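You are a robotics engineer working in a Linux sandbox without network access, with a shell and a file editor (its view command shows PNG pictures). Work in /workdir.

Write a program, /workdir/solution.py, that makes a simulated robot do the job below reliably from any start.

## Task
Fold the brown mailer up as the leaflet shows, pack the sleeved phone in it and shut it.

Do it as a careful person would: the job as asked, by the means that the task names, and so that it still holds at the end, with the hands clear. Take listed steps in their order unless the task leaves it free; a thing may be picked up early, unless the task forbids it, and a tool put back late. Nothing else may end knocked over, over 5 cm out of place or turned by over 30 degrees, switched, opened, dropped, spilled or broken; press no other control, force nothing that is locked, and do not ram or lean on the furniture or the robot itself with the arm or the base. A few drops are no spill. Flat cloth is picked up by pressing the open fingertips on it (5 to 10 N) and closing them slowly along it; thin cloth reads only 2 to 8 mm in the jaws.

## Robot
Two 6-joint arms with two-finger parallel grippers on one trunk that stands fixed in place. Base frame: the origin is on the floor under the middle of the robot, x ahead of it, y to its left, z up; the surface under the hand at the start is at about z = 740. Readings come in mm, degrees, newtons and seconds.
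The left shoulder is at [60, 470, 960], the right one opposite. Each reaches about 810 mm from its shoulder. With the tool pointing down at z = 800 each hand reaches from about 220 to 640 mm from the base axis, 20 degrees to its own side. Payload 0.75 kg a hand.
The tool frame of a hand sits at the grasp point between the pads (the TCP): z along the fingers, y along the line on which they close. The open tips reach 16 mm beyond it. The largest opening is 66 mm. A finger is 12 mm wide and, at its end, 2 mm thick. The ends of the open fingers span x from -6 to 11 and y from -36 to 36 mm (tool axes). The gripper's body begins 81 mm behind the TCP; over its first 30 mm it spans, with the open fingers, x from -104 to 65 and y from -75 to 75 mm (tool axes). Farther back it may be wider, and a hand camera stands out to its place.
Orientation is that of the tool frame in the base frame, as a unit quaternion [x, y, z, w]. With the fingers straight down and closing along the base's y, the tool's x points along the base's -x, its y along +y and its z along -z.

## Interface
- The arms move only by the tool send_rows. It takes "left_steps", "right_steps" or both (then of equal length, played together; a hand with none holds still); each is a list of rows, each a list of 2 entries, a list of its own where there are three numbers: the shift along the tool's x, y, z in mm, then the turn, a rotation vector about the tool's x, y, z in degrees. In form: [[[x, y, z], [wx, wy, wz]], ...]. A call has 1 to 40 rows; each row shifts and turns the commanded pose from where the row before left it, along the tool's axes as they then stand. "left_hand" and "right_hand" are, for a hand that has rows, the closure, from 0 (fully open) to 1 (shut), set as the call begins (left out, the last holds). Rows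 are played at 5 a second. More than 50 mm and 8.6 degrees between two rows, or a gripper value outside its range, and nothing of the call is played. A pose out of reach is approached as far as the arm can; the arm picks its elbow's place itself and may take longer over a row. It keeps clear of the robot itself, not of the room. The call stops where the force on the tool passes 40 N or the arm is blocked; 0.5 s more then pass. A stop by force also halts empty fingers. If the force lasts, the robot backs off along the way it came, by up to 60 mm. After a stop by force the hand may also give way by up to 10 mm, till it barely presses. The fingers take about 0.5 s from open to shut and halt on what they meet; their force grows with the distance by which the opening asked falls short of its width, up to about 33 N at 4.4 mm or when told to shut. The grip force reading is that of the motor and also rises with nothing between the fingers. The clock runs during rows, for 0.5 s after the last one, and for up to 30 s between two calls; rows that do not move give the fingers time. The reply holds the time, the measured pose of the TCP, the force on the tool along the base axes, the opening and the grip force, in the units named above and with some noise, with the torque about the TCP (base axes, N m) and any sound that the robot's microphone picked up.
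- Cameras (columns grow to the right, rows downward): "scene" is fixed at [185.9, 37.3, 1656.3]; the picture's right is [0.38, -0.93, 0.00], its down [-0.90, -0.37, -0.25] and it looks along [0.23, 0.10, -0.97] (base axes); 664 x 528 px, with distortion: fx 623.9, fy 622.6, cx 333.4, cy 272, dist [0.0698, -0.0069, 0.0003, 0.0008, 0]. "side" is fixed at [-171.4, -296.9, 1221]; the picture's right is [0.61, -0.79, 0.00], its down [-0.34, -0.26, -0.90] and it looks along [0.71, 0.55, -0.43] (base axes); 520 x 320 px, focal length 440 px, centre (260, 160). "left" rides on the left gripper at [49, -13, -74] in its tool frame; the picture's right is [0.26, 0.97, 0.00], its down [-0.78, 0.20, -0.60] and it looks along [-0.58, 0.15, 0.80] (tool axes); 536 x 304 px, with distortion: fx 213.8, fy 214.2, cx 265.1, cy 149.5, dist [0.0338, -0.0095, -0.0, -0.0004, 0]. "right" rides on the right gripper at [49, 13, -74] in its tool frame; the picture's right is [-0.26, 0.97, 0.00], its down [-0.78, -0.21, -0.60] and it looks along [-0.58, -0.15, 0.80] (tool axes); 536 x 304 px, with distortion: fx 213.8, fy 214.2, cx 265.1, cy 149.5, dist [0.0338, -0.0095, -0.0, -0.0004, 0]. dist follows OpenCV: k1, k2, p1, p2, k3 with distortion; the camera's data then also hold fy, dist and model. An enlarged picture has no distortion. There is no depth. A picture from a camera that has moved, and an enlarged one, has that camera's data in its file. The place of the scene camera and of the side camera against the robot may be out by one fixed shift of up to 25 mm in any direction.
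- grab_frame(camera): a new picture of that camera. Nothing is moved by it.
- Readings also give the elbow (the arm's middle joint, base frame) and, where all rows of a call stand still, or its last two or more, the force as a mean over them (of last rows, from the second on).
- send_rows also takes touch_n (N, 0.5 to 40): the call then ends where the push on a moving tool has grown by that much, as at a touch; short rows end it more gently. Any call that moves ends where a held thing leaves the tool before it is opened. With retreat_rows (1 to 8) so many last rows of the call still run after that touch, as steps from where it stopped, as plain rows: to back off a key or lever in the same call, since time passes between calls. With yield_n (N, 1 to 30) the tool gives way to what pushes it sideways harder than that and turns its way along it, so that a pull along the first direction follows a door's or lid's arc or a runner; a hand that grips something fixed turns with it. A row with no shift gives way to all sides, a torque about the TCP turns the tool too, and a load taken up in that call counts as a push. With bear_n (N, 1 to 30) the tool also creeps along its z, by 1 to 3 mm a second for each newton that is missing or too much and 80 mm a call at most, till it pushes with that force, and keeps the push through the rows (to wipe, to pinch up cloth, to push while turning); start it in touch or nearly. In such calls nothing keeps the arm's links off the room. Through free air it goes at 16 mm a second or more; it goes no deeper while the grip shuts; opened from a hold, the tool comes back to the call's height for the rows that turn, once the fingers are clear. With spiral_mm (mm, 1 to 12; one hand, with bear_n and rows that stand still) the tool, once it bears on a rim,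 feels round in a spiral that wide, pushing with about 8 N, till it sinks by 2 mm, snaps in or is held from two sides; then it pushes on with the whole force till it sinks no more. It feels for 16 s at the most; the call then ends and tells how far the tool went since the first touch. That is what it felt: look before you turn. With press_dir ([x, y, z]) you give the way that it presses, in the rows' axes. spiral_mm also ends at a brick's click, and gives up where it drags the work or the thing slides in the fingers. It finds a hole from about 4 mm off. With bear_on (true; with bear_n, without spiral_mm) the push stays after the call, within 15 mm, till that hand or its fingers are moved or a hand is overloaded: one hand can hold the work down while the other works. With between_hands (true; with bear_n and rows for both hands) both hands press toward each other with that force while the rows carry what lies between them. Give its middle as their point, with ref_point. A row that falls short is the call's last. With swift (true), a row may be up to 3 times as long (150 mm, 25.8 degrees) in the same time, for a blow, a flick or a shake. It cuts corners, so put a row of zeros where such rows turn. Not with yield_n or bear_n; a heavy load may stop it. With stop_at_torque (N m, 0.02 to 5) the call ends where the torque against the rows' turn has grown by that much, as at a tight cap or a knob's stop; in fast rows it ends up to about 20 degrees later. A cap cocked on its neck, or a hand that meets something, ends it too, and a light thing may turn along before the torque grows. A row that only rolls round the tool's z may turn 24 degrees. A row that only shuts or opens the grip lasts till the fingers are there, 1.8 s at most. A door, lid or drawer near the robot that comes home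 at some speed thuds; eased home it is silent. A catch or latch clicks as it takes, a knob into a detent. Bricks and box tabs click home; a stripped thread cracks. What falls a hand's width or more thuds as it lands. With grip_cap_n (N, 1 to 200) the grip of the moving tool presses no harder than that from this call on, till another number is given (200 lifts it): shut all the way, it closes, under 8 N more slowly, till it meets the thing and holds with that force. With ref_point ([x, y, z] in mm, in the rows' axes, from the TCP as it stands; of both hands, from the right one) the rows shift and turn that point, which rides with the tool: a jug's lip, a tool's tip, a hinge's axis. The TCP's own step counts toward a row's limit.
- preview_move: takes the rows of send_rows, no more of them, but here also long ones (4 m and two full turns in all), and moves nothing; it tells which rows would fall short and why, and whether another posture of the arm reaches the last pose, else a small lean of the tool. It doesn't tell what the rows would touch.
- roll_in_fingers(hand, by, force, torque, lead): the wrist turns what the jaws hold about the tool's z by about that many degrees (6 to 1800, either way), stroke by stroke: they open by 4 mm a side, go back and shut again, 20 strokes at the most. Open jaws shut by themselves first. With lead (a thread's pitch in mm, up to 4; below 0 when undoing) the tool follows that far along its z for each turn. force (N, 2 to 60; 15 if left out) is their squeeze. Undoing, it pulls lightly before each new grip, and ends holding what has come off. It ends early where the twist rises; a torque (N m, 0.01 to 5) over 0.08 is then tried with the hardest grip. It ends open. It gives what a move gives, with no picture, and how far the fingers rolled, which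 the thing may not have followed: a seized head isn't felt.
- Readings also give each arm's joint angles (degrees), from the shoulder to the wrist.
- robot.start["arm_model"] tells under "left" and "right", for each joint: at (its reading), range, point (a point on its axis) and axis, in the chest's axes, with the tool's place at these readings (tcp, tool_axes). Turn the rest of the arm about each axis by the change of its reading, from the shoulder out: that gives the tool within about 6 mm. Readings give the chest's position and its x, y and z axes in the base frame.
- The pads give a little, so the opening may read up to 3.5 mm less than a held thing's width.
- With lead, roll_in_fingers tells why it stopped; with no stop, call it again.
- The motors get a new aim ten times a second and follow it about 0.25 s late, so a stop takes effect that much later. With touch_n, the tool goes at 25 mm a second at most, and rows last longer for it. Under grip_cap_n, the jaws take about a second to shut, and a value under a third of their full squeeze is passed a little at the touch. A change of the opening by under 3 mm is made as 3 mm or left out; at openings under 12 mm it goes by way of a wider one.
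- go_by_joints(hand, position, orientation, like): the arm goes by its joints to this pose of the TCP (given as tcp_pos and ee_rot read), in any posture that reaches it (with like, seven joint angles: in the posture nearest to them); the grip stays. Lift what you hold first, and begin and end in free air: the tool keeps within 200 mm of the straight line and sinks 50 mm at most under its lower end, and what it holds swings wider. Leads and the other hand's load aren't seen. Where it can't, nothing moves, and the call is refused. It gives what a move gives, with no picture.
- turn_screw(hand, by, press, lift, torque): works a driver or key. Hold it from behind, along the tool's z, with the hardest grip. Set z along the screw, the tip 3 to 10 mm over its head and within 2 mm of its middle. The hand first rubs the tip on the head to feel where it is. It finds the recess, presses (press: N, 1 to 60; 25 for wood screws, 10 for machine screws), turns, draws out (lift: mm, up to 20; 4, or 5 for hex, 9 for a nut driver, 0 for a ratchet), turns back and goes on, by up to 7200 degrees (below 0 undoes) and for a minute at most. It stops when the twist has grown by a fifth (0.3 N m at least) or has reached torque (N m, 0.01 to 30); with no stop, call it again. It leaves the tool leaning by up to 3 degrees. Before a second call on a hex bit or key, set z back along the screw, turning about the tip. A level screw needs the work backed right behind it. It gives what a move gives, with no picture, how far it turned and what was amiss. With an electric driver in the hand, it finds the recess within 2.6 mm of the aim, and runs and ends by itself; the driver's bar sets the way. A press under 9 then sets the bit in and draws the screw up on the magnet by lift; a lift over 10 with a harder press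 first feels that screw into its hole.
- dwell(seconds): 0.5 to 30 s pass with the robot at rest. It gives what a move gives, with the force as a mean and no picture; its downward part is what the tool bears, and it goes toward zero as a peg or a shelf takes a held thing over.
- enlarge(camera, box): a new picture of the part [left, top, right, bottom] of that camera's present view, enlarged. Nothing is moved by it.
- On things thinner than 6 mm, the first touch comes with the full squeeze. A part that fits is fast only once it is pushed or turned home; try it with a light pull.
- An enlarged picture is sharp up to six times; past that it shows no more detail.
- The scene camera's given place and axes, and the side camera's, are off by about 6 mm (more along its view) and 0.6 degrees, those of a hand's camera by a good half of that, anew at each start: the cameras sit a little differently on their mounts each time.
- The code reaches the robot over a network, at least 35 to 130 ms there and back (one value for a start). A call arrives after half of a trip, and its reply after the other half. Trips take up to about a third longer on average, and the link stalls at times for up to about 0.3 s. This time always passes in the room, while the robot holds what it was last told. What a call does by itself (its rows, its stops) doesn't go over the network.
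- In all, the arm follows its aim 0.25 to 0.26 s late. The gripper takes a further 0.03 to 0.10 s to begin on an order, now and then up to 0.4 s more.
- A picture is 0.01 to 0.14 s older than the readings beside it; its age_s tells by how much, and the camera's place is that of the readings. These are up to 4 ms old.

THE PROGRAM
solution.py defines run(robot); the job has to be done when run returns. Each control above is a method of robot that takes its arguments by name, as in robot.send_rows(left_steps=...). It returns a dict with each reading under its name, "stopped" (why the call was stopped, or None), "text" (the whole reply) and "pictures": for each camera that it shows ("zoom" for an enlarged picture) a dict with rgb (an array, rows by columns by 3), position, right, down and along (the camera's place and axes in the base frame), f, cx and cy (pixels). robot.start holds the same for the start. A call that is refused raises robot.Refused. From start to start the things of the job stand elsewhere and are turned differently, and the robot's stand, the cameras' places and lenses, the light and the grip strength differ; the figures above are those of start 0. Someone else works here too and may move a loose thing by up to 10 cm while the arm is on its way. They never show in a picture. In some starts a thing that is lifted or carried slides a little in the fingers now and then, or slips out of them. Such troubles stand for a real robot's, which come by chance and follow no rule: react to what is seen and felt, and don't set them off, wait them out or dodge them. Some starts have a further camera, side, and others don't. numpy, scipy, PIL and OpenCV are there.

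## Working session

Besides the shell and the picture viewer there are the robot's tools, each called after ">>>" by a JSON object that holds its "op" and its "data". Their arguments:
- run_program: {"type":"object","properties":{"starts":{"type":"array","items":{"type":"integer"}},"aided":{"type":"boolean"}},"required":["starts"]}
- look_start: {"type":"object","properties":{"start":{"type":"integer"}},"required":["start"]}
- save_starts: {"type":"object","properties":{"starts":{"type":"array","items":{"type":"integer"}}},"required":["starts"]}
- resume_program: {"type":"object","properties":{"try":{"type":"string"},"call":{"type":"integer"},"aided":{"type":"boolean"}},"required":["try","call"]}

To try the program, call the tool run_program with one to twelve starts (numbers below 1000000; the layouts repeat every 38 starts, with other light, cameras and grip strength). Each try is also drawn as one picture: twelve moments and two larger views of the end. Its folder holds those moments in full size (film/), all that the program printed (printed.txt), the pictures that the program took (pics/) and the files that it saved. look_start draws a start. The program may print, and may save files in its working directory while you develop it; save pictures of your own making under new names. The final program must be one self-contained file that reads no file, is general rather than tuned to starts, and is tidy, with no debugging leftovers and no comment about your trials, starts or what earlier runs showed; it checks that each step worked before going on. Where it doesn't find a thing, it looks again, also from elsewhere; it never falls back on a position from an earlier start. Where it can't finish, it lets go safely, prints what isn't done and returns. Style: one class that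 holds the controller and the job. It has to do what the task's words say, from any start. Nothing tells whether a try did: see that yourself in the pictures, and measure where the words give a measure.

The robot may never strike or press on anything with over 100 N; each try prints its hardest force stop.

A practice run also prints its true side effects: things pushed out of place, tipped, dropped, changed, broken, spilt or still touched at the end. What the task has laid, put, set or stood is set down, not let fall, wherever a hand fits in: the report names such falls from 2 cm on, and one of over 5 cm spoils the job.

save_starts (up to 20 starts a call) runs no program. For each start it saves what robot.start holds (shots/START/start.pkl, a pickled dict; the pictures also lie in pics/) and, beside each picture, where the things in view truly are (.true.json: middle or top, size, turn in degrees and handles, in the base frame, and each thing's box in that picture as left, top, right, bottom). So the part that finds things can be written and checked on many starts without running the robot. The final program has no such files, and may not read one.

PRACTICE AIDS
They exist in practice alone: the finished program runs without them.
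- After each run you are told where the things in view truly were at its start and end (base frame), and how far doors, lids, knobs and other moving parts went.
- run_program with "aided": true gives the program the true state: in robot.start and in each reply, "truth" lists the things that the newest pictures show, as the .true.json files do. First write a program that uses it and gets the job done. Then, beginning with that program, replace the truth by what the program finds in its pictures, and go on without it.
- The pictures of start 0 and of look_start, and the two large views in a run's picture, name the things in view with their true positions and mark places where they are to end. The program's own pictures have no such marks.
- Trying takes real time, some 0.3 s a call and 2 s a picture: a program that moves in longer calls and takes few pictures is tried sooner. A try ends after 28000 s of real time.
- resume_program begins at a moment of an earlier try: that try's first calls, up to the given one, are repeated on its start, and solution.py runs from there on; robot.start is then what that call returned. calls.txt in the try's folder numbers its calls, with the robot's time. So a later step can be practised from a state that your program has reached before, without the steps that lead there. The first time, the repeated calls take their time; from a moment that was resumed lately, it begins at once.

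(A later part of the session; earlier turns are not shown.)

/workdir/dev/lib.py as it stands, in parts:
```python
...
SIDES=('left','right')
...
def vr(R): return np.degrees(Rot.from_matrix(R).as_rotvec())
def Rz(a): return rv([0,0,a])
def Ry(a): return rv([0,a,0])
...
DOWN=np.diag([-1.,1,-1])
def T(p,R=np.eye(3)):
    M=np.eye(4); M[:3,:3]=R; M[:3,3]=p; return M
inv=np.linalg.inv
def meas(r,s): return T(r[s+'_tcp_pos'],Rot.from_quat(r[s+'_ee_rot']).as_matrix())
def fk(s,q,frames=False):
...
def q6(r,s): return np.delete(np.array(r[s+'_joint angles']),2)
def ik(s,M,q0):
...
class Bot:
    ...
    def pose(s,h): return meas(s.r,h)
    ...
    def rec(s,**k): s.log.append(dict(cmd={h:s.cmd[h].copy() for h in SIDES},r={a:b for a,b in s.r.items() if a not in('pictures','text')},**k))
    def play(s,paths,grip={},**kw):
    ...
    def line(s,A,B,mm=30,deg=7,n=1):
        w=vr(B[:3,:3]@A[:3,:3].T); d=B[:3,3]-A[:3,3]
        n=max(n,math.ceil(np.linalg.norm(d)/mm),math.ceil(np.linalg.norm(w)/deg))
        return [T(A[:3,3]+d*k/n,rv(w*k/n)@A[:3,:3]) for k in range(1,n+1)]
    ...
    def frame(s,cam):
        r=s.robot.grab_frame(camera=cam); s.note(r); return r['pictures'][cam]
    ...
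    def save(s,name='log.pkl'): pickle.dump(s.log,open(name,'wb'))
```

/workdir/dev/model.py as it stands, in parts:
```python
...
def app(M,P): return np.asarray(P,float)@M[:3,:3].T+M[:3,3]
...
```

>>> {"op": "run_program", "data": {"starts": [25,7,20]}}

```text
start 25: the program ran to its end; ended at 204 s after 119 calls; force stops 0; side effects: none; picture: runs/008_start25/film.png
truly, at the start (base frame, mm): brown mailer middle [374.0, 25.0, 741.0], turned -91.0 degrees; sleeved phone middle [375.0, -280.0, 756.0], turned -137.0 degrees; brown mailer inside top [378.0, 25.0, 743.0], turned -91.0 degrees; brown mailer right inner wall middle [370.0, -142.0, 741.0], turned to 0.0 degrees (shut 90.0, open 0.0); brown mailer right wall top middle [371.0, -117.0, 741.0], turned to 0.0 degrees (shut 90.0, open 0.0); blue parts tray middle [375.0, -280.0, 745.0], turned -137.0 degrees; brown mailer right outer wall middle [371.0, -91.0, 741.0], turned to 0.0 degrees (shut 90.0, open 0.0); brown mailer right front ear middle [296.0, -86.0, 741.0], turned to -0.0 degrees (shut 90.0, open 0.0); brown mailer right back ear middle [446.0, -90.0, 741.0], turned to 0.0 degrees (shut 90.0, open 0.0); brown mailer front wall middle [298.0, 27.0, 741.0], turned to 0.0 degrees (shut 90.0, open 0.0); brown mailer left front ear middle [301.0, 140.0, 741.0], turned to -0.0 degrees (shut 90.0, open 0.0); brown mailer left outer wall middle [377.0, 141.0, 741.0], turned to 0.0 degrees (shut 90.0, open 0.0); brown mailer left wall top middle [377.0, 167.0, 741.0], turned to 0.0 degrees (shut 90.0, open 0.0); brown mailer right lid wing middle [525.0, -76.0, 741.0], turned to 0.0 degrees (shut 90.0, open 0.0); brown mailer left inner wall middle [378.0, 192.0, 741.0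], turned to 0.0 degrees (shut 90.0, open 0.0); brown mailer back wall middle [451.0, 23.0, 741.0], turned to -0.0 degrees (shut 90.0, open 0.0)
truly, at the end (base frame, mm): brown mailer middle [374.0, 25.0, 741.0], turned -91.0 degrees; sleeved phone middle [375.0, -280.0, 756.0], turned -137.0 degrees; brown mailer inside top [378.0, 25.0, 743.0], turned -91.0 degrees; blue parts tray middle [375.0, -280.0, 745.0], turned -137.0 degrees; brown mailer left front ear middle [301.0, 140.0, 741.0], turned to -0.0 degrees (shut 90.0, open 0.0); brown mailer left inner wall middle [378.0, 192.0, 741.0], turned to 0.0 degrees (shut 90.0, open 0.0); brown mailer right inner wall middle [370.0, -142.0, 741.0], turned to 0.0 degrees (shut 90.0, open 0.0); brown mailer left wall top middle [377.0, 167.0, 741.0], turned to 0.0 degrees (shut 90.0, open 0.0); brown mailer right wall top middle [371.0, -117.0, 741.0], turned to 0.0 degrees (shut 90.0, open 0.0); brown mailer left outer wall middle [377.0, 141.0, 741.0], turned to 0.0 degrees (shut 90.0, open 0.0); brown mailer right front ear middle [296.0, -86.0, 741.0], turned to -0.0 degrees (shut 90.0, open 0.0); brown mailer right outer wall middle [371.0, -91.0, 741.0], turned to 0.0 degrees (shut 90.0, open 0.0); brown mailer front wall middle [298.0, 27.0, 741.0], turned to 0.0 degrees (shut 90.0, open 0.0); brown mailer left back ear middle [452.0, 136.0, 741.0], turned to 0.0 degrees (shut 90.0, open 0.0); brown mailer right back ear middle [446.0, -90.0, 741.0], turned to 0.0 degrees (shut 90.0, open 0.0); brown mailer right lid wing middle [525.0, -76.0, 741.0], turned to 0.0 degrees (shut 90.0, open 0.0)
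truly, parts that move: brown mailer right inner wall turns from 90 (shut) to 0 (open) degrees: 0 at the start, 0 to 0 on the way, 0 at the end; brown mailer right wall top turns from 90 (shut) to 0 (open) degrees: 0 at the start, 0 to 0 on the way, 0 at the end; brown mailer right outer wall turns from 90 (shut) to 0 (open) degrees: 0 at the start, 0 to 0 on the way, 0 at the end; brown mailer right front ear turns from 90 (shut) to 0 (open) degrees: -0 at the start, -0 to -0 on the way, -0 at the end; brown mailer right back ear turns from 90 (shut) to 0 (open) degrees: 0 at the start, 0 to 0 on the way, 0 at the end; brown mailer front wall turns from 90 (shut) to 0 (open) degrees: 0 at the start, 0 to 0 on the way, 0 at the end; brown mailer left front ear turns from 90 (shut) to 0 (open) degrees: -0 at the start, -0 to -0 on the way, -0 at the end; brown mailer left outer wall turns from 90 (shut) to 0 (open) degrees: 0 at the start, 0 to 0 on the way, 0 at the end

start 7: the program ran to its end; ended at 207 s after 119 calls; force stops 0; side effects: none; picture: runs/008_start7/film.png
truly, at the start (base frame, mm): brown mailer middle [423.0, 119.0, 741.0], turned -81.0 degrees; sleeved phone middle [518.0, -166.0, 756.0], turned -71.0 degrees; brown mailer inside top [427.0, 120.0, 743.0], turned -81.0 degrees; brown mailer left front ear middle [332.0, 220.0, 741.0], turned to -0.0 degrees (shut 90.0, open 0.0); brown mailer left outer wall middle [406.0, 234.0, 741.0], turned to 0.0 degrees (shut 90.0, open 0.0); brown mailer left wall top middle [402.0, 259.0, 741.0], turned to 0.0 degrees (shut 90.0, open 0.0); brown mailer left inner wall middle [398.0, 284.0, 741.0], turned to 0.0 degrees (shut 90.0, open 0.0); brown mailer front wall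 middle [348.0, 108.0, 741.0], turned to 0.0 degrees (shut 90.0, open 0.0); brown mailer left back ear middle [481.0, 242.0, 741.0], turned to 0.0 degrees (shut 90.0, open 0.0); brown mailer back wall middle [499.0, 130.0, 741.0], turned to -0.0 degrees (shut 90.0, open 0.0); brown mailer right front ear middle [366.0, -4.0, 741.0], turned to -0.0 degrees (shut 90.0, open 0.0); brown mailer right inner wall middle [448.0, -46.0, 741.0], turned to 0.0 degrees (shut 90.0, open 0.0); brown mailer left lid wing middle [560.0, 239.0, 741.0], turned to 0.0 degrees (shut 90.0, open 0.0); brown mailer right wall top middle [444.0, -21.0, 741.0], turned to 0.0 degrees (shut 90.0, open 0.0); brown mailer right outer wall middle [441.0, 4.0, 741.0], turned to 0.0 degrees (shut 90.0, open 0.0); brown mailer lid middle [573.0, 142.0, 741.0], turned to -0.0 degrees (shut 90.0, open 0.0)
truly, at the end (base frame, mm): brown mailer middle [423.0, 119.0, 741.0], turned -81.0 degrees; sleeved phone middle [518.0, -166.0, 756.0], turned -71.0 degrees; brown mailer inside top [427.0, 120.0, 743.0], turned -81.0 degrees; brown mailer left front ear middle [332.0, 220.0, 741.0], turned to -0.0 degrees (shut 90.0, open 0.0); brown mailer left outer wall middle [406.0, 234.0, 741.0], turned to 0.0 degrees (shut 90.0, open 0.0); brown mailer left wall top middle [402.0, 259.0, 741.0], turned to 0.0 degrees (shut 90.0, open 0.0); brown mailer front wall middle [348.0, 108.0, 741.0], turned to 0.0 degrees (shut 90.0, open 0.0); brown mailer left inner wall middle [398.0, 284.0, 741.0], turned to 0.0 degrees (shut 90.0, open 0.0); brown mailer left back ear middle [481.0, 242.0, 741.0], turned to 0.0 degrees (shut 90.0, open 0.0); brown mailer back wall middle [499.0, 130.0, 741.0], turned to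 -0.0 degrees (shut 90.0, open 0.0); brown mailer right front ear middle [366.0, -4.0, 741.0], turned to -0.0 degrees (shut 90.0, open 0.0); brown mailer right outer wall middle [441.0, 4.0, 741.0], turned to 0.0 degrees (shut 90.0, open 0.0); brown mailer left lid wing middle [560.0, 239.0, 741.0], turned to 0.0 degrees (shut 90.0, open 0.0); blue parts tray middle [518.0, -166.0, 745.0], turned -71.0 degrees; brown mailer right inner wall middle [448.0, -46.0, 741.0], turned to 0.0 degrees (shut 90.0, open 0.0); brown mailer right wall top middle [444.0, -21.0, 741.0], turned to 0.0 degrees (shut 90.0, open 0.0)
truly, parts that move: brown mailer left front ear turns from 90 (shut) to 0 (open) degrees: -0 at the start, -0 to -0 on the way, -0 at the end; brown mailer left outer wall turns from 90 (shut) to 0 (open) degrees: 0 at the start, 0 to 0 on the way, 0 at the end; brown mailer left wall top turns from 90 (shut) to 0 (open) degrees: 0 at the start, 0 to 0 on the way, 0 at the end; brown mailer left inner wall turns from 90 (shut) to 0 (open) degrees: 0 at the start, 0 to 0 on the way, 0 at the end; brown mailer front wall turns from 90 (shut) to 0 (open) degrees: 0 at the start, 0 to 0 on the way, 0 at the end; brown mailer left back ear turns from 90 (shut) to 0 (open) degrees: 0 at the start, 0 to 0 on the way, 0 at the end; brown mailer back wall turns from 90 (shut) to 0 (open) degrees: -0 at the start, -0 to -0 on the way, -0 at the end; brown mailer right front ear turns from 90 (shut) to 0 (open) degrees: -0 at the start, -0 to -0 on the way, -0 at the end

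start 20: the program ran to its end; ended at 211 s after 119 calls; force stops 0; side effects: none; picture: runs/008_start20/film.png
truly, at the start (base frame, mm): brown mailer middle [401.0, 108.0, 741.0], turned -128.0 degrees; sleeved phone middle [417.0, -228.0, 756.0], turned -43.0 degrees; brown mailer inside top [404.0, 106.0, 743.0], turned -128.0 degrees; brown mailer front wall middle [341.0, 155.0, 741.0], turned to 0.0 degrees (shut 90.0, open 0.0); brown mailer right back ear middle [392.0, -27.0, 741.0], turned to 0.0 degrees (shut 90.0, open 0.0); brown mailer right inner wall middle [299.0, -25.0, 741.0], turned to 0.0 degrees (shut 90.0, open 0.0); brown mailer right wall top middle [315.0, -4.0, 741.0], turned to 0.0 degrees (shut 90.0, open 0.0); brown mailer left front ear middle [410.0, 244.0, 741.0], turned to -0.0 degrees (shut 90.0, open 0.0); brown mailer right outer wall middle [330.0, 16.0, 741.0], turned to 0.0 degrees (shut 90.0, open 0.0); brown mailer left outer wall middle [472.0, 200.0, 741.0], turned to 0.0 degrees (shut 90.0, open 0.0); brown mailer right lid wing middle [463.0, -63.0, 741.0], turned to 0.0 degrees (shut 90.0, open 0.0); brown mailer left wall top middle [487.0, 221.0, 741.0], turned to 0.0 degrees (shut 90.0, open 0.0); blue parts tray middle [417.0, -228.0, 745.0], turned -43.0 degrees; brown mailer left inner wall middle [503.0, 241.0, 741.0], turned to 0.0 degrees (shut 90.0, open 0.0); brown mailer back wall middle [462.0, 61.0, 741.0], turned to -0.0 degrees (shut 90.0, open 0.0); brown mailer left back ear middle [530.0, 152.0, 741.0], turned to 0.0 degrees (shut 90.0, open 0.0)
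truly, at the end (base frame, mm): brown mailer middle [401.0, 108.0, 741.0], turned -128.0 degrees; sleeved phone middle [417.0, -228.0, 756.0], turned -43.0 degrees; brown mailer inside top [404.0, 106.0, 743.0], turned -128.0 degrees; brown mailer front wall middle [341.0, 155.0, 741.0], turned to 0.0 degrees (shut 90.0, open 0.0); blue parts tray middle [417.0, -228.0, 745.0], turned -43.0 degrees; brown mailer left front ear middle [410.0, 244.0, 741.0], turned to -0.0 degrees (shut 90.0, open 0.0); brown mailer right front ear middle [273.0, 64.0, 741.0], turned to -0.0 degrees (shut 90.0, open 0.0); brown mailer right inner wall middle [299.0, -25.0, 741.0], turned to 0.0 degrees (shut 90.0, open 0.0); brown mailer left outer wall middle [472.0, 200.0, 741.0], turned to 0.0 degrees (shut 90.0, open 0.0); brown mailer left wall top middle [487.0, 221.0, 741.0], turned to 0.0 degrees (shut 90.0, open 0.0); brown mailer right wall top middle [315.0, -4.0, 741.0], turned to 0.0 degrees (shut 90.0, open 0.0); brown mailer left inner wall middle [503.0, 241.0, 741.0], turned to 0.0 degrees (shut 90.0, open 0.0); brown mailer right back ear middle [392.0, -27.0, 741.0], turned to 0.0 degrees (shut 90.0, open 0.0); brown mailer right outer wall middle [330.0, 16.0, 741.0], turned to 0.0 degrees (shut 90.0, open 0.0); brown mailer right lid wing middle [463.0, -63.0, 741.0], turned to 0.0 degrees (shut 90.0, open 0.0); brown mailer back wall middle [462.0, 61.0, 741.0], turned to -0.0 degrees (shut 90.0, open 0.0)
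truly, parts that move: brown mailer front wall turns from 90 (shut) to 0 (open) degrees: 0 at the start, 0 to 0 on the way, 0 at the end; brown mailer right back ear turns from 90 (shut) to 0 (open) degrees: 0 at the start, 0 to 0 on the way, 0 at the end; brown mailer right inner wall turns from 90 (shut) to 0 (open) degrees: 0 at the start, 0 to 0 on the way, 0 at the end; brown mailer right wall top turns from 90 (shut) to 0 (open) degrees: 0 at the start, 0 to 0 on the way, 0 at the end; brown mailer left front ear turns from 90 (shut) to 0 (open) degrees: -0 at the start, -0 to -0 on the way, -0 at the end; brown mailer right outer wall turns from 90 (shut) to 0 (open) degrees: 0 at the start, 0 to 0 on the way, 0 at the end; brown mailer left outer wall turns from 90 (shut) to 0 (open) degrees: 0 at the start, 0 to 0 on the way, 0 at the end; brown mailer right lid wing turns from 90 (shut) to 0 (open) degrees: 0 at the start, 0 to 0 on the way, 0 at the end
```

```bash
cd /workdir; cat > dev/t_id.py <<'E'
import sys; sys.path.insert(0,'dev')
from model import *
np.set_printoptions(precision=2)
def jac(h,q):
    A=fk(h,q); J=np.zeros((6,6))
    for j in range(6):
        d=q.copy(); d[j]+=.01; B=fk(h,d); J[:,j]=np.r_[(B[:3,3]-A[:3,3])/1000,np.radians(vr(B[:3,:3]@A[:3,:3].T))]/np.radians(.01)
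    return J
for s in (25,7,20):
  L=pickle.load(open(f'runs/008_start{s}/log.pkl','rb'))
  for h in SIDES:
    for k in (0,1):
        E=[];D=[];TA=[];G=[]
        for e in L:
            if e.get('k')==k:
                q=ik(h,meas(e['r'],h),q6(e['r'],h)); qc=ik(h,e['cmd'][h],q); E.append(q-qc); D.append(e['d'][h])
                TA.append(jac(h,q).T@np.r_[e['r'][h+'_ft_force'],e['r'][h+'_moment']]); G.append(jac(h,q)[2])
        E,D,TA,G=map(np.array,(E,D,TA,G)); out=[]
        for j in range(6):
            X=np.c_[np.ones(len(E)),D[:,j]]; c=np.linalg.lstsq(X,E[:,j],rcond=None)[0]; r=E[:,j]-X@c
            ct=np.linalg.lstsq(X,TA[:,j],rcond=None)[0]
            out.append(f'{c[0]:5.2f}{c[1]:+5.2f}~{r.std():.2f} t{ct[0]:5.2f}{ct[1]:+5.2f} k{ct[1]/c[1]:4.1f}')
        print(s,h[0],k,' | '.join(out))
E
python3 dev/t_id.py
```

```text
25 l 0  3.88-0.82~5.77 t-0.05-0.04 k 0.0 |  0.21-0.71~0.93 t 0.02-0.39 k 0.5 |  5.33-0.56~7.78 t-0.06-1.16 k 2.1 | -15.37+13.51~41.76 t 0.02-0.02 k-0.0 | -2.92+0.10~10.38 t-0.12-0.05 k-0.5 | 24.85+8.38~48.88 t-0.00-0.00 k-0.0
25 l 1  3.90-0.79~5.77 t-0.06-0.02 k 0.0 |  0.19-0.65~0.93 t 0.04-0.32 k 0.5 |  5.31-0.46~7.77 t-0.02-1.00 k 2.2 | -14.93+12.92~42.06 t 0.01-0.03 k-0.0 | -2.92+0.14~10.34 t-0.10-0.04 k-0.3 | 24.29+8.93~48.92 t-0.00-0.01 k-0.0
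25 r 0  3.57+1.10~8.49 t-0.05-0.10 k-0.1 |  0.34-0.97~3.56 t 0.04-0.54 k 0.6 | -1.14-0.39~6.20 t 0.12-1.46 k 3.7 | -9.11+0.98~18.03 t 0.02-0.08 k-0.1 |  2.65-2.49~5.81 t-0.21-0.21 k 0.1 | 14.13+3.37~24.48 t 0.01-0.01 k-0.0
25 r 1  3.56+1.13~8.49 t-0.02-0.11 k-0.1 |  0.34-0.91~3.55 t 0.06-0.51 k 0.6 | -1.15-0.30~6.20 t 0.04-1.14 k 3.8 | -9.16+1.03~18.02 t 0.02-0.06 k-0.1 |  2.66-2.42~5.81 t-0.19-0.18 k 0.1 | 14.20+3.41~24.46 t 0.00-0.01 k-0.0
7 l 0  3.28-0.66~4.66 t-0.02-0.11 k 0.2 |  1.60-0.81~2.47 t 0.04-0.49 k 0.6 |  4.29-0.49~6.94 t-0.02-1.23 k 2.5 | -5.81+3.35~35.77 t 0.02-0.03 k-0.0 |  0.49+1.13~12.70 t-0.12-0.05 k-0.0 |  9.32+3.60~34.76 t 0.00-0.01 k-0.0
7 l 1  3.26-0.62~4.66 t-0.01-0.07 k 0.1 |  1.59-0.75~2.48 t 0.07-0.47 k 0.6 |  4.29-0.40~6.94 t-0.01-1.00 k 2.5 | -5.96+3.40~35.83 t 0.02-0.02 k-0.0 |  0.48+1.18~12.71 t-0.11-0.02 k-0.0 |  9.44+3.64~34.82 t 0.01-0.01 k-0.0
7 r 0  4.30+1.48~8.51 t-0.06-0.12 k-0.1 |  1.03-1.03~2.37 t 0.03-0.60 k 0.6 | -1.57-0.39~5.96 t 0.03-1.61 k 4.2 | -11.25+0.65~20.77 t 0.01-0.07 k-0.1 |  2.51-2.66~6.58 t-0.28-0.21 k 0.1 | 16.24+3.31~27.03 t-0.00-0.01 k-0.0
7 r 1  4.29+1.51~8.52 t-0.06-0.12 k-0.1 |  1.01-0.97~2.37 t 0.09-0.56 k 0.6 | -1.59-0.27~5.96 t 0.06-1.38 k 5.1 | -11.24+0.70~20.78 t 0.01-0.06 k-0.1 |  2.53-2.59~6.59 t-0.24-0.21 k 0.1 | 16.24+3.34~27.02 t-0.00-0.02 k-0.0
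20 l 0  3.75-0.77~5.57 t-0.03-0.12 k 0.2 |  0.20-0.76~0.96 t 0.02-0.41 k 0.5 |  5.39-0.43~7.92 t-0.03-1.02 k 2.4 | -16.97+13.85~42.70 t 0.02-0.03 k-0.0 | -2.90+0.01~10.34 t-0.11-0.05 k-6.0 | 26.36+7.72~49.73 t 0.00-0.01 k-0.0
20 l 1  3.75-0.75~5.57 t-0.02-0.01 k 0.0 |  0.19-0.71~0.97 t 0.07-0.41 k 0.6 |  5.38-0.34~7.92 t 0.00-0.81 k 2.4 | -16.75+13.46~42.88 t 0.00-0.03 k-0.0 | -2.90+0.06~10.33 t-0.10-0.03 k-0.6 | 26.04+8.13~49.67 t-0.00-0.00 k-0.0
20 r 0  3.58+1.10~8.49 t-0.02-0.18 k-0.2 |  0.35-0.87~3.56 t 0.01-0.46 k 0.5 | -1.20-0.38~6.17 t 0.06-1.36 k 3.6 | -9.18+0.97~18.01 t 0.03-0.08 k-0.1 |  2.75-2.50~5.78 t-0.22-0.18 k 0.1 | 14.23+3.41~24.44 t 0.00-0.01 k-0.0
20 r 1  3.59+1.14~8.49 t-0.05-0.12 k-0.1 |  0.34-0.83~3.56 t 0.05-0.52 k 0.6 | -1.21-0.28~6.16 t 0.06-1.15 k 4.1 | -9.18+0.98~18.04 t 0.02-0.06 k-0.1 |  2.73-2.45~5.78 t-0.19-0.20 k 0.1 | 14.24+3.44~24.49 t 0.01-0.01 k-0.0
```

```bash
cd /workdir; head -c 600 runs/008_start25/printed.txt; python3 -c "
import sys; sys.path.insert(0,'dev')
from model import *
L=pickle.load(open('runs/008_start25/log.pkl','rb'))
for e in L[0:60:3]:
    print([(meas(e['r'],h)[:3,3]-e['cmd'][h][:3,3],vr(meas(e['r'],h)[:3,:3]@e['cmd'][h][:3,:3].T)) for h in SIDES], [k for k in e['r'] if not k.startswith(('left_','right_','chest','time','stopped','left joints','right joints'))])
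"
```

```text
[(array([ 0.1, -0.3, -0.5]), array([0., 0., 0.])), (array([ 1.6, -1.3,  0.3]), array([-0.5,  0.2, -0.2]))] []
[(array([ 2.2, -0.6,  1.3]), array([-0.1, -0.2,  0.1])), (array([-0.2,  0.6, -0. ]), array([ 0.1,  0.4, -0.2]))] []
[(array([-1.9,  1.2, -6.8]), array([0.2, 1.3, 0.2])), (array([ -4.1,  -2.3, -14.9]), array([-1.3,  1.8,  0.2]))] []
[(array([ -9.4,   0. , -11.2]), array([ 0.4,  2.4, -0.3])), (array([ -7.1,  -4.6, -21.1]), array([-1.7,  2.3,  0.3]))] []
[(array([ 0.7, -0.6,  0.8]), array([ 0.2, -0.2,  0.1])), (array([-0.1, -0.6, -0.9]), array([0. , 0. , 0.3]))] []
[(array([-5. ,  2.4, -8.9]), array([1. , 1.5, 0.1])), (array([ -1.2,  -3.6, -14. ]), array([-1.5,  1.4, -0.2]))] []
[(array([-0.5,  0.2, -3.9]), array([ 0.5,  0.8, -0. ])), (array([ -0.8,  -2.4, -12.7]), array([-1.4,  1.7, -0.4]))] []
[(array([-4.3,  2.1, -1.9]), array([0.3, 0.5, 0.1])), (array([-3. , -4.4, -4.2]), array([-0.6,  0.5,  0.4]))] []
[(array([2.8, 0.5, 1. ]), array([-0.1, -0.5,  0.4])), (array([ 0.4,  1.8, -0.2]), array([ 0.3, -0. ,  0. ]))] []
[(array([-1.2,  1. , -3.1]), array([0.4, 0.8, 0.2])), (array([ -0.2,  -2.4, -11.9]), array([-1.4,  1.2, -0.5]))] []
[(array([ 0.1, -0.3,  0.4]), array([-0.3,  0.4,  0.2])), (array([-0.9,  0.8, -0. ]), array([0. , 0.2, 0.2]))] []
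[(array([-4.7,  2. , -2.2]), array([ 0.4,  0.5, -0.5])), (array([-3.4, -2.8, -3.3]), array([-0.3,  0.3, -0.5]))] []
[(array([ -7.9,   3.5, -11. ]), array([ 0.8,  1.9, -0.1])), (array([ -6.7,  -2.6, -14.3]), array([-1. ,  2.3,  0.3]))] []
[(array([-1.5,  1.8, -6.1]), array([0.7, 1. , 0.4])), (array([ -3.6,  -0.6, -11.3]), array([-0.9,  1.8, -0.1]))] []
[(array([ 2. , -1.4,  1.9]), array([-0. , -0.4,  0.3])), (array([0.2, 0.4, 1.3]), array([-0. , -0.4, -0. ]))] []
[(array([-3.1,  0.9, -5.9]), array([ 0.5,  1. , -0.3])), (array([ -2.5,  -2.4, -12. ]), array([-1. ,  1.5, -0. ]))] []
[(array([ -9.6,   2.2, -11.5]), array([ 0.7,  2.5, -0.2])), (array([ -8.5,  -5.1, -17.1]), array([-1.6,  2.2,  0.1]))] []
[(array([ 1.5, -0.2, -0.1]), array([-0.1, -0. ,  0.1])), (array([-0.1,  1.3,  0.3]), array([-0.1, -0.1, -0.1]))] []
[(array([-5.7,  3.6, -5. ]), array([0.6, 1.3, 0.1])), (array([ -3.5,  -5.6, -12.6]), array([-1.4,  1.1, -0.1]))] []
[(array([-2.2,  2.2, -7.3]), array([0.8, 1.2, 0. ])), (array([ -0.3,  -3.9, -11.5]), array([-1.4,  0.8,  0.1]))] []
```

```bash
cd /workdir; python3 -c "
import sys; sys.path.insert(0,'dev')
from model import *
L=pickle.load(open('runs/008_start25/log.pkl','rb'))
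for i,e in enumerate(L[58:90:2]):
    print(58+2*i,[(e['cmd'][h][:3,3],meas(e['r'],h)[:3,3]-e['cmd'][h][:3,3],q6(e['r'],h)) for h in SIDES], [(k,e['r'][k]) for k in e['r'] if not k.startswith(('left_','right_','chest','time','stopped','left joints','right joints'))])
"
```

```text
58 [(array([316.6, 286.4, 812.9]), array([-2.6,  2.2, -7.2]), array([ 32.7,   6.2, 143.8,  26.1,  10.3,  -8.3])), (array([ 252.1, -181. ,  848.7]), array([ -0.7,  -4.2, -11.5]), array([ 48.6,  12.6, 121.3,  17.8,  47.3,   4. ]))] []
60 [(array([329.1, 274.8, 810.1]), array([-4.5,  2.8, -3.1]), array([ 34.2,   7.4, 142.6,  25.3,   7.1,  -7.4])), (array([ 278.4, -179.5,  839.9]), array([-4.3, -3.9, -3. ]), array([ 47.4,  13.2, 120.1,  15.1,  44.5,   7.1]))] []
62 [(array([331.1, 255.6, 830.1]), array([ -6.3,   5.2, -11.8]), array([ 35.8,   6.4, 140.5,  24.6,  10.1,  -6.5])), (array([ 295.3, -159. ,  865. ]), array([ -5. ,  -6.6, -15.8]), array([ 48.8,  12.7, 117.7,  11.8,  42.1,   4.3]))] []
64 [(array([309.5, 278.2, 803.6]), array([ 0.6, -1.3,  0.5]), array([ 34.4,   7.4, 141.7,  23.1,  13.2, -11.1])), (array([ 272.6, -179.2,  837.6]), array([ 0.2, -1.2, -1.4]), array([ 50.2,  13.4, 119.3,   8.9,  44.5,   7.4]))] []
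66 [(array([316.6, 286.4, 812.9]), array([-3.7,  0.7, -8.1]), array([ 32.9,   6.4, 143.9,  26.9,  10.2,  -9.5])), (array([ 246.8, -182.7,  845.7]), array([ -1.6,  -3.2, -10.8]), array([ 51.7,  12.5, 121.4,  11.9,  47.3,   4.4]))] []
68 [(array([293.2, 203.9, 807.6]), array([ 0.2, -1.6,  0.3]), array([ 48.5,  10.4, 138.2,   7.1,   5.9,  27.2])), (array([ 323.1, -149.9,  852.5]), array([-1.4,  1. ,  0.5]), array([ 47.2,  12.6, 119.3,  15.8,  29.4,  29.5]))] []
70 [(array([301.4, 210.7, 819.2]), array([-3. ,  0.8, -9.9]), array([ 47.3,   9.6, 140.2,  -1.6,   2.9,  30.2])), (array([ 303.9, -159.7,  856.2]), array([ -1.2,  -2.9, -12.5]), array([ 48.3,  12. , 121.3,  12.8,  32. ,  26.2]))] []
72 [(array([306.5, 191.3, 817.6]), array([-3.5,  5.7, -4.6]), array([ 48.3,  10.4, 139.2,  -2.4,   0. ,  24.6])), (array([ 289.7, -148.5,  847.3]), array([-2.5, -5. , -2.8]), array([ 49.8,  12.4, 120.4,  15.6,  34.9,  23.1]))] []
74 [(array([316.8, 162.7, 850.3]), array([ -6.1,   7.6, -16.5]), array([ 50.1,   9.5, 137.4,  -1.1,  -3.3,  17.4])), (array([ 305.5, -152.2,  871. ]), array([ -6.2,  -5.6, -17.7]), array([ 48.6,  12. , 118.4,  12.8,  37.7,  20.5]))] []
76 [(array([291.6, 178.8, 817.6]), array([ 2.2, -1.9,  1.2]), array([ 51.4,  10.4, 138. ,  -0.6,  -0.2,  17. ])), (array([ 297.6, -183.3,  841.9]), array([-0.2,  1. ,  0.9]), array([ 47.1,  12.4, 119.7,   9.8,  40.6,  17.3]))] []
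78 [(array([284.2, 173.2, 830.3]), array([ -2. ,   2.6, -10.6]), array([ 53.1,   9.5, 140.2,   5. ,  -2.9,  11.3])), (array([ 287.8, -172.3,  851.7]), array([ -1.9,  -3.9, -12.1]), array([ 48.3,  12.1, 121.3,  12.5,  38.5,  20.3]))] []
80 [(array([360.4, 262.4, 833.1]), array([-77.1, -78.5, -15.7]), array([ 52.1,   9.2, 140.3,   5.8,  -0.8,   8.2])), (array([ 357.5, -318.3,  848. ]), array([-60.8, 120.2,  -8. ]), array([ 44.7,   9.1, 126.3,  14.3,  33.1,  15.7]))] [('left hand out of reach, approached as far as the arm can', "row 1 (row 1: the arm can't take that pose from this posture; short by 12.0 mm and 4.0 degrees)")]
82 [(array([338.8, 257.8, 809.1]), array([-73.6, -95.2,   3.7]), array([ 55.3,  11. , 139.9, -25.9,  -4. ,  45.5])), (array([ 325.3, -310.4,  825.7]), array([-64.3, 111.2,   4.9]), array([ 46. ,   8.9, 129.4,  22.3,  35. ,  10.4]))] []
84 [(array([338.8, 282.4, 816.5]), array([-78. , -99. , -14.9]), array([ 54.7,  11. , 141.8, -14.9,  -2. ,  35.7])), (array([ 302.3, -301.4,  830.9]), array([-63.4, 107.2,   6.1]), array([ 47.5,   7.4, 130.3,  26.3,  37.9,   7.8]))] []
86 [(array([341.8, 280.4, 810.9]), array([-78.1, -97.5,  -8.1]), array([ 55.1,  11. , 139.8, -19.8,   2.6,  34.2])), (array([ 316.5, -296.7,  825.7]), array([-68. , 107.4,   8.9]), array([ 48. ,   8.4, 129.3,  24.1,  35.9,  14. ]))] []
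88 [(array([364.1, 285.3, 835.8]), array([-79.9, -82.4, -26.5]), array([ 52.1,   9.4, 139.9, -38.7,   5.9,  47.4])), (array([ 340. , -288.1,  848. ]), array([-66.1, 113.8,  -1.3]), array([ 48.6,   8.4, 126. ,  18.6,  33.4,  17.2]))] []
```

```bash
cd /workdir; sed -i 's/for e in L:/for e in L[:54]:/' dev/t_id.py; python3 dev/t_id.py
```

```text
25 l 0  0.03-0.09~0.15 t-0.07-0.07 k 0.8 |  0.58-0.74~0.19 t-0.04-0.46 k 0.6 |  0.28-0.49~0.13 t-0.08-1.32 k 2.7 | -0.16-0.22~0.37 t 0.07-0.06 k 0.3 |  0.07-0.23~0.17 t-0.18-0.05 k 0.2 |  0.20-0.04~0.44 t 0.00-0.01 k 0.2
25 l 1  0.04-0.06~0.14 t-0.09-0.07 k 1.1 |  0.56-0.68~0.20 t 0.01-0.36 k 0.5 |  0.28-0.38~0.14 t-0.02-1.13 k 2.9 | -0.14-0.19~0.45 t 0.05-0.07 k 0.3 |  0.05-0.17~0.20 t-0.16-0.01 k 0.1 |  0.19+0.02~0.49 t 0.01-0.01 k-0.6
25 r 0 -0.02-0.15~0.10 t-0.04-0.06 k 0.4 |  0.98-0.99~0.15 t 0.02-0.67 k 0.7 |  0.36-0.45~0.13 t 0.02-1.39 k 3.1 | -0.00-0.15~0.19 t 0.03-0.08 k 0.6 |  0.01-0.25~0.18 t-0.24-0.09 k 0.4 | -0.08-0.18~0.26 t 0.00-0.00 k 0.0
25 r 1 -0.02-0.12~0.09 t 0.03-0.06 k 0.5 |  0.98-0.93~0.14 t 0.06-0.61 k 0.7 |  0.35-0.36~0.14 t 0.01-1.18 k 3.3 | -0.07-0.07~0.23 t 0.04-0.05 k 0.8 |  0.03-0.19~0.19 t-0.23-0.06 k 0.3 |  0.01-0.14~0.25 t 0.00-0.01 k 0.1
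7 l 0  0.04-0.17~0.10 t-0.09-0.09 k 0.5 |  0.61-0.84~0.17 t-0.01-0.47 k 0.6 |  0.30-0.48~0.13 t-0.02-1.45 k 3.0 | -0.18-0.06~0.33 t 0.05-0.09 k 1.3 |  0.03-0.26~0.20 t-0.20-0.04 k 0.2 |  0.21-0.08~0.38 t-0.00-0.02 k 0.2
7 l 1  0.03-0.11~0.10 t-0.07-0.08 k 0.7 |  0.60-0.77~0.17 t 0.02-0.39 k 0.5 |  0.29-0.36~0.11 t-0.04-1.13 k 3.1 | -0.17+0.01~0.34 t 0.05-0.07 k-4.5 |  0.03-0.19~0.17 t-0.16+0.00 k-0.0 |  0.17+0.00~0.31 t 0.00-0.02 k-20.9
7 r 0 -0.04-0.16~0.08 t-0.08-0.08 k 0.5 |  1.01-1.07~0.15 t 0.00-0.66 k 0.6 |  0.35-0.45~0.10 t 0.01-1.57 k 3.5 | -0.03-0.21~0.23 t 0.03-0.08 k 0.4 |  0.02-0.22~0.14 t-0.33-0.03 k 0.1 | -0.02-0.26~0.25 t-0.00-0.01 k 0.1
7 r 1 -0.06-0.13~0.08 t-0.08-0.14 k 1.1 |  0.99-1.00~0.15 t 0.03-0.63 k 0.6 |  0.33-0.32~0.11 t-0.04-1.34 k 4.2 | -0.02-0.15~0.29 t 0.03-0.08 k 0.5 | -0.00-0.11~0.18 t-0.30-0.08 k 0.7 | -0.02-0.21~0.32 t-0.01-0.03 k 0.1
20 l 0  0.00-0.15~0.14 t-0.10-0.14 k 0.9 |  0.63-0.81~0.19 t 0.01-0.48 k 0.6 |  0.25-0.39~0.11 t-0.04-1.15 k 3.0 | -0.28-0.08~0.42 t 0.05-0.08 k 1.0 |  0.07-0.27~0.15 t-0.19-0.03 k 0.1 |  0.30-0.20~0.50 t 0.01-0.01 k 0.0
20 l 1  0.02-0.12~0.16 t-0.07-0.02 k 0.2 |  0.63-0.76~0.20 t 0.05-0.39 k 0.5 |  0.25-0.29~0.11 t 0.00-0.97 k 3.3 | -0.30-0.07~0.44 t 0.03-0.07 k 1.1 |  0.06-0.19~0.14 t-0.16-0.02 k 0.1 |  0.31-0.07~0.44 t 0.00-0.00 k 0.1
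20 r 0 -0.03-0.17~0.09 t-0.02-0.16 k 1.0 |  1.01-0.92~0.17 t 0.02-0.50 k 0.5 |  0.30-0.45~0.14 t 0.04-1.33 k 3.0 | -0.08-0.15~0.22 t 0.05-0.11 k 0.7 |  0.12-0.27~0.18 t-0.24-0.10 k 0.4 |  0.03-0.18~0.22 t 0.00-0.02 k 0.1
20 r 1 -0.04-0.13~0.09 t-0.08-0.11 k 0.9 |  1.00-0.88~0.16 t 0.05-0.59 k 0.7 |  0.30-0.35~0.14 t 0.00-1.04 k 3.0 | -0.02-0.12~0.24 t 0.02-0.07 k 0.6 |  0.12-0.22~0.19 t-0.20-0.14 k 0.7 | -0.02-0.18~0.25 t 0.01-0.01 k 0.1
```

```bash
cd /workdir
cat > dev/arm.py <<'E'
from model import *
G={'left':1,'right':-1}
L1=math.hypot(59.55,300); A1=math.degrees(math.atan2(59.55,300))
LIM=np.array([[-175,175],[-104,70],[2,178],[-175,175],[-105,126],[-175,175]])
def aik(h,M,q0):
    g=G[h]; w=M[:3,3]-199.7*M[:3,2]-[60,470*g,960]; r=math.hypot(w[0],w[1]); d=math.hypot(r,w[2])
    c=(L1*L1+d*d-300**2)/(2*L1*d)
    if c>1: raise ValueError(f'{h} out of reach {d:.0f}')
    q1=-g*math.degrees(math.atan2(w[1],w[0])); up=math.atan2(w[2],r)+math.acos(c)
    q2=90-math.degrees(up)-A1; q3=90-q2-math.degrees(math.atan2(w[2]-L1*math.sin(up),r-L1*math.cos(up)))
    R=(Rz(-g*q1)@Ry(q2+q3-90)).T@M[:3,:3]@Ry(-90)
    b=math.degrees(math.acos(np.clip(R[0,0],-1,1))); a=math.degrees(math.atan2(R[1,0],-R[2,0])); c=math.degrees(math.atan2(R[0,1],R[0,2]))
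    wrap=lambda x,x0:x0+(x-x0+180)%360-180
    S=[np.array([q1,q2,q3,wrap(-g*a+k,q0[3]),b*(1 if k==0 else -1),wrap(-g*c+k,q0[5])]) for k in (0,180)]
    return min(S,key=lambda q:abs(q-q0).sum())
def jac(h,q,p=None):
    F=fk(h,q,True); g=G[h]; p=F[-1][:3,3] if p is None else p
    ax=[-g*F[0][:3,2],F[1][:3,1],F[2][:3,1],-g*F[3][:3,0],F[4][:3,1],-g*F[5][:3,0]]
    return np.array([np.r_[np.cross(a,p-f[:3,3]),a] for a,f in zip(ax,F)]).T
KP=np.radians([43,265,227,10.4,37,10.4])
def tool(az,el,roll=0):
    """fingers point along azimuth az, el below level; roll 0: jaws level, big camera up"""
    return Rz(az)@Ry(el-90)@DOWN@Rz(roll)
TIP=np.array([3.5,0,16.])
def at(p,R,pt=TIP): return T(np.array(p,float)-R@pt,R)
def slack(h,q,s):
    F=fk(h,q,True); r=lambda i:math.hypot(*(F[i][:2,3]-F[0][:2,3]))
    a=.00100*r(2)+.00165*r(4)
    return np.array([-.12*s[0],a*(1-s[1]),.31-.38*s[2],-.12*s[3],.03-.2*s[4],-.12*s[5]])
class Bot2(Bot):
    def __init__(s,robot):
        super().__init__(robot); s.q={h:aik(h,s.cmd[h],q6(s.r,h)) for h in SIDES}; s.dir={h:np.zeros(6) for h in SIDES}; s.bias={h:np.zeros(6) for h in SIDES}
        s.force={h:np.zeros(3) for h in SIDES}; s.off={h:np.zeros(3) for h in SIDES}
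    def want(s,h): M=fk(h,s.q[h]); M[:3,3]+=s.off[h]; return M
    def true(s,h): M=s.pose(h); M[:3,3]+=s.off[h]; return M
    def tip(s,h,pt=TIP): return app(s.true(h),pt)
    def qm(s,h): return aik(h,s.pose(h),q6(s.r,h))
    def jump(s,h,M,like=None):
        M=M.copy(); M[:3,3]-=s.off[h]; k={} if like is None else dict(like=np.insert(like,2,0).tolist())
        s.r=s.robot.go_by_joints(hand=h,position=M[:3,3].tolist(),orientation=Rot.from_matrix(M[:3,:3]).as_quat().tolist(),**k); s.cmd[h]=M.copy(); s.rec()
        s.q[h]=aik(h,M,q6(s.r,h)); s.dir[h][:]=0
    def follow(s,paths,grip={},force={},**kw):
        out={}
        for h,path in paths.items():
            out[h]=[]; F0=s.force[h]; F1=np.array(force.get(h,F0),float); last=s.cmd[h]
            for i,M in enumerate(path):
                M=M.copy(); M[:3,3]-=s.off[h]; q=aik(h,M,s.q[h])
                if (q<LIM[:,0]).any() or (q>LIM[:,1]).any(): print('LIMIT',h,q)
                s.dir[h]=np.clip(s.dir[h]+(q-s.q[h])/.04,-1,1); s.q[h]=q
                F=F0+(F1-F0)*min(1,(i+1)/max(1,min(len(path),3)))
                C=fk(h,q-slack(h,q,s.dir[h])-s.bias[h]+jac(h,q,app(M,TIP))[:3].T@F/1000/KP)
                out[h]+=s.line(last,C,49,8.5); last=C
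            s.force[h]=F1
        r=s.play(out,grip,**kw); s.log[-1].update(q={h:s.q[h].copy() for h in SIDES},dir={h:s.dir[h].copy() for h in SIDES},F=dict(s.force))
        for k in r:
            if 'reach' in k or 'sound' in k or 'heard' in k: print('!!',k,r[k])
        return r
    def mv(s,mm=20,deg=6,hold=1,grip={},force={},**tg):
        return s.follow({h:s.line(s.want(h),M,mm,deg)+[M]*hold for h,M in tg.items()},grip,force)
    def rest(s,h,n=3,grip=None,force=None):
        return s.follow({h:[s.want(h)]*n},{} if grip is None else {h:grip},{} if force is None else {h:force})
    def angles(s,cam='scene'):
        s.truth={}; pic=s.frame(cam); return pic,s.ang()
    def ang(s):
        N={'front wall':'front','back wall':'back','lid':'lid','tuck flap':'tuck'}
        for a,b in (('left ','L'),('right ','R')):
            N.update({a+k:v+b for k,v in {'outer wall':'outer','wall top':'top','inner wall':'inner','front ear':'fear','back ear':'bear','lid wing':'wing'}.items()})
        return {N[k[13:]]:t['now'] for k,t in s.truth.items() if k[13:] in N}
    def box(s):
        m=s.truth['brown mailer']; return T([*m['centre'][:2],740],Rz(m['yaw']))
E
cat > solution.py <<'E'
import sys; sys.path.insert(0,'/workdir/dev')
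from arm import *
def run(robot):
    b=Bot2(robot); M=b.box(); P=lambda x,y,z:app(M,[x,y,z]); yaw=b.truth['brown mailer']['yaw']
    RR=tool(60,55,0); RL=tool(yaw,35,90); FT=TIP+[0,34*np.sign(-RL[2,1]),0]
    b.jump('right',at(P(40,0,120),RR)); b.jump('left',at(P(-205,0,120),RL,FT))
    print(b.q)
    b.mv(right=at(P(40,0,20),RR),grip={'right':1}); print(b.tip('right')-P(40,0,20))
    for z in (10,5,0,-5,-10,-15):
        b.mv(right=at(P(40,0,z),RR),mm=5); print(z,b.tip('right')-P(40,0,0),b.r['right_ft_force'])
    b.mv(left=at(P(-205,0,20),RL,FT)); print(b.tip('left',FT)-P(-205,0,20))
    for z in (10,5,0,-5,-8):
        b.mv(left=at(P(-205,0,z),RL,FT),mm=5); print(z,b.tip('left',FT)-P(-205,0,0),b.r['left_ft_force'])
    for x in range(-200,-130,5):
        b.mv(left=at(P(x,0,-8),RL,FT),mm=3); pic,a=b.angles()
        print(x,app(inv(M),b.tip('left',FT)),b.r['left_ft_force'],{k:v for k,v in a.items() if v},b.truth.get('brown mailer',{}).get('centre'))
        if x%15==0: b.frame('left')
    b.save()
E
```

```text
(no output)
```

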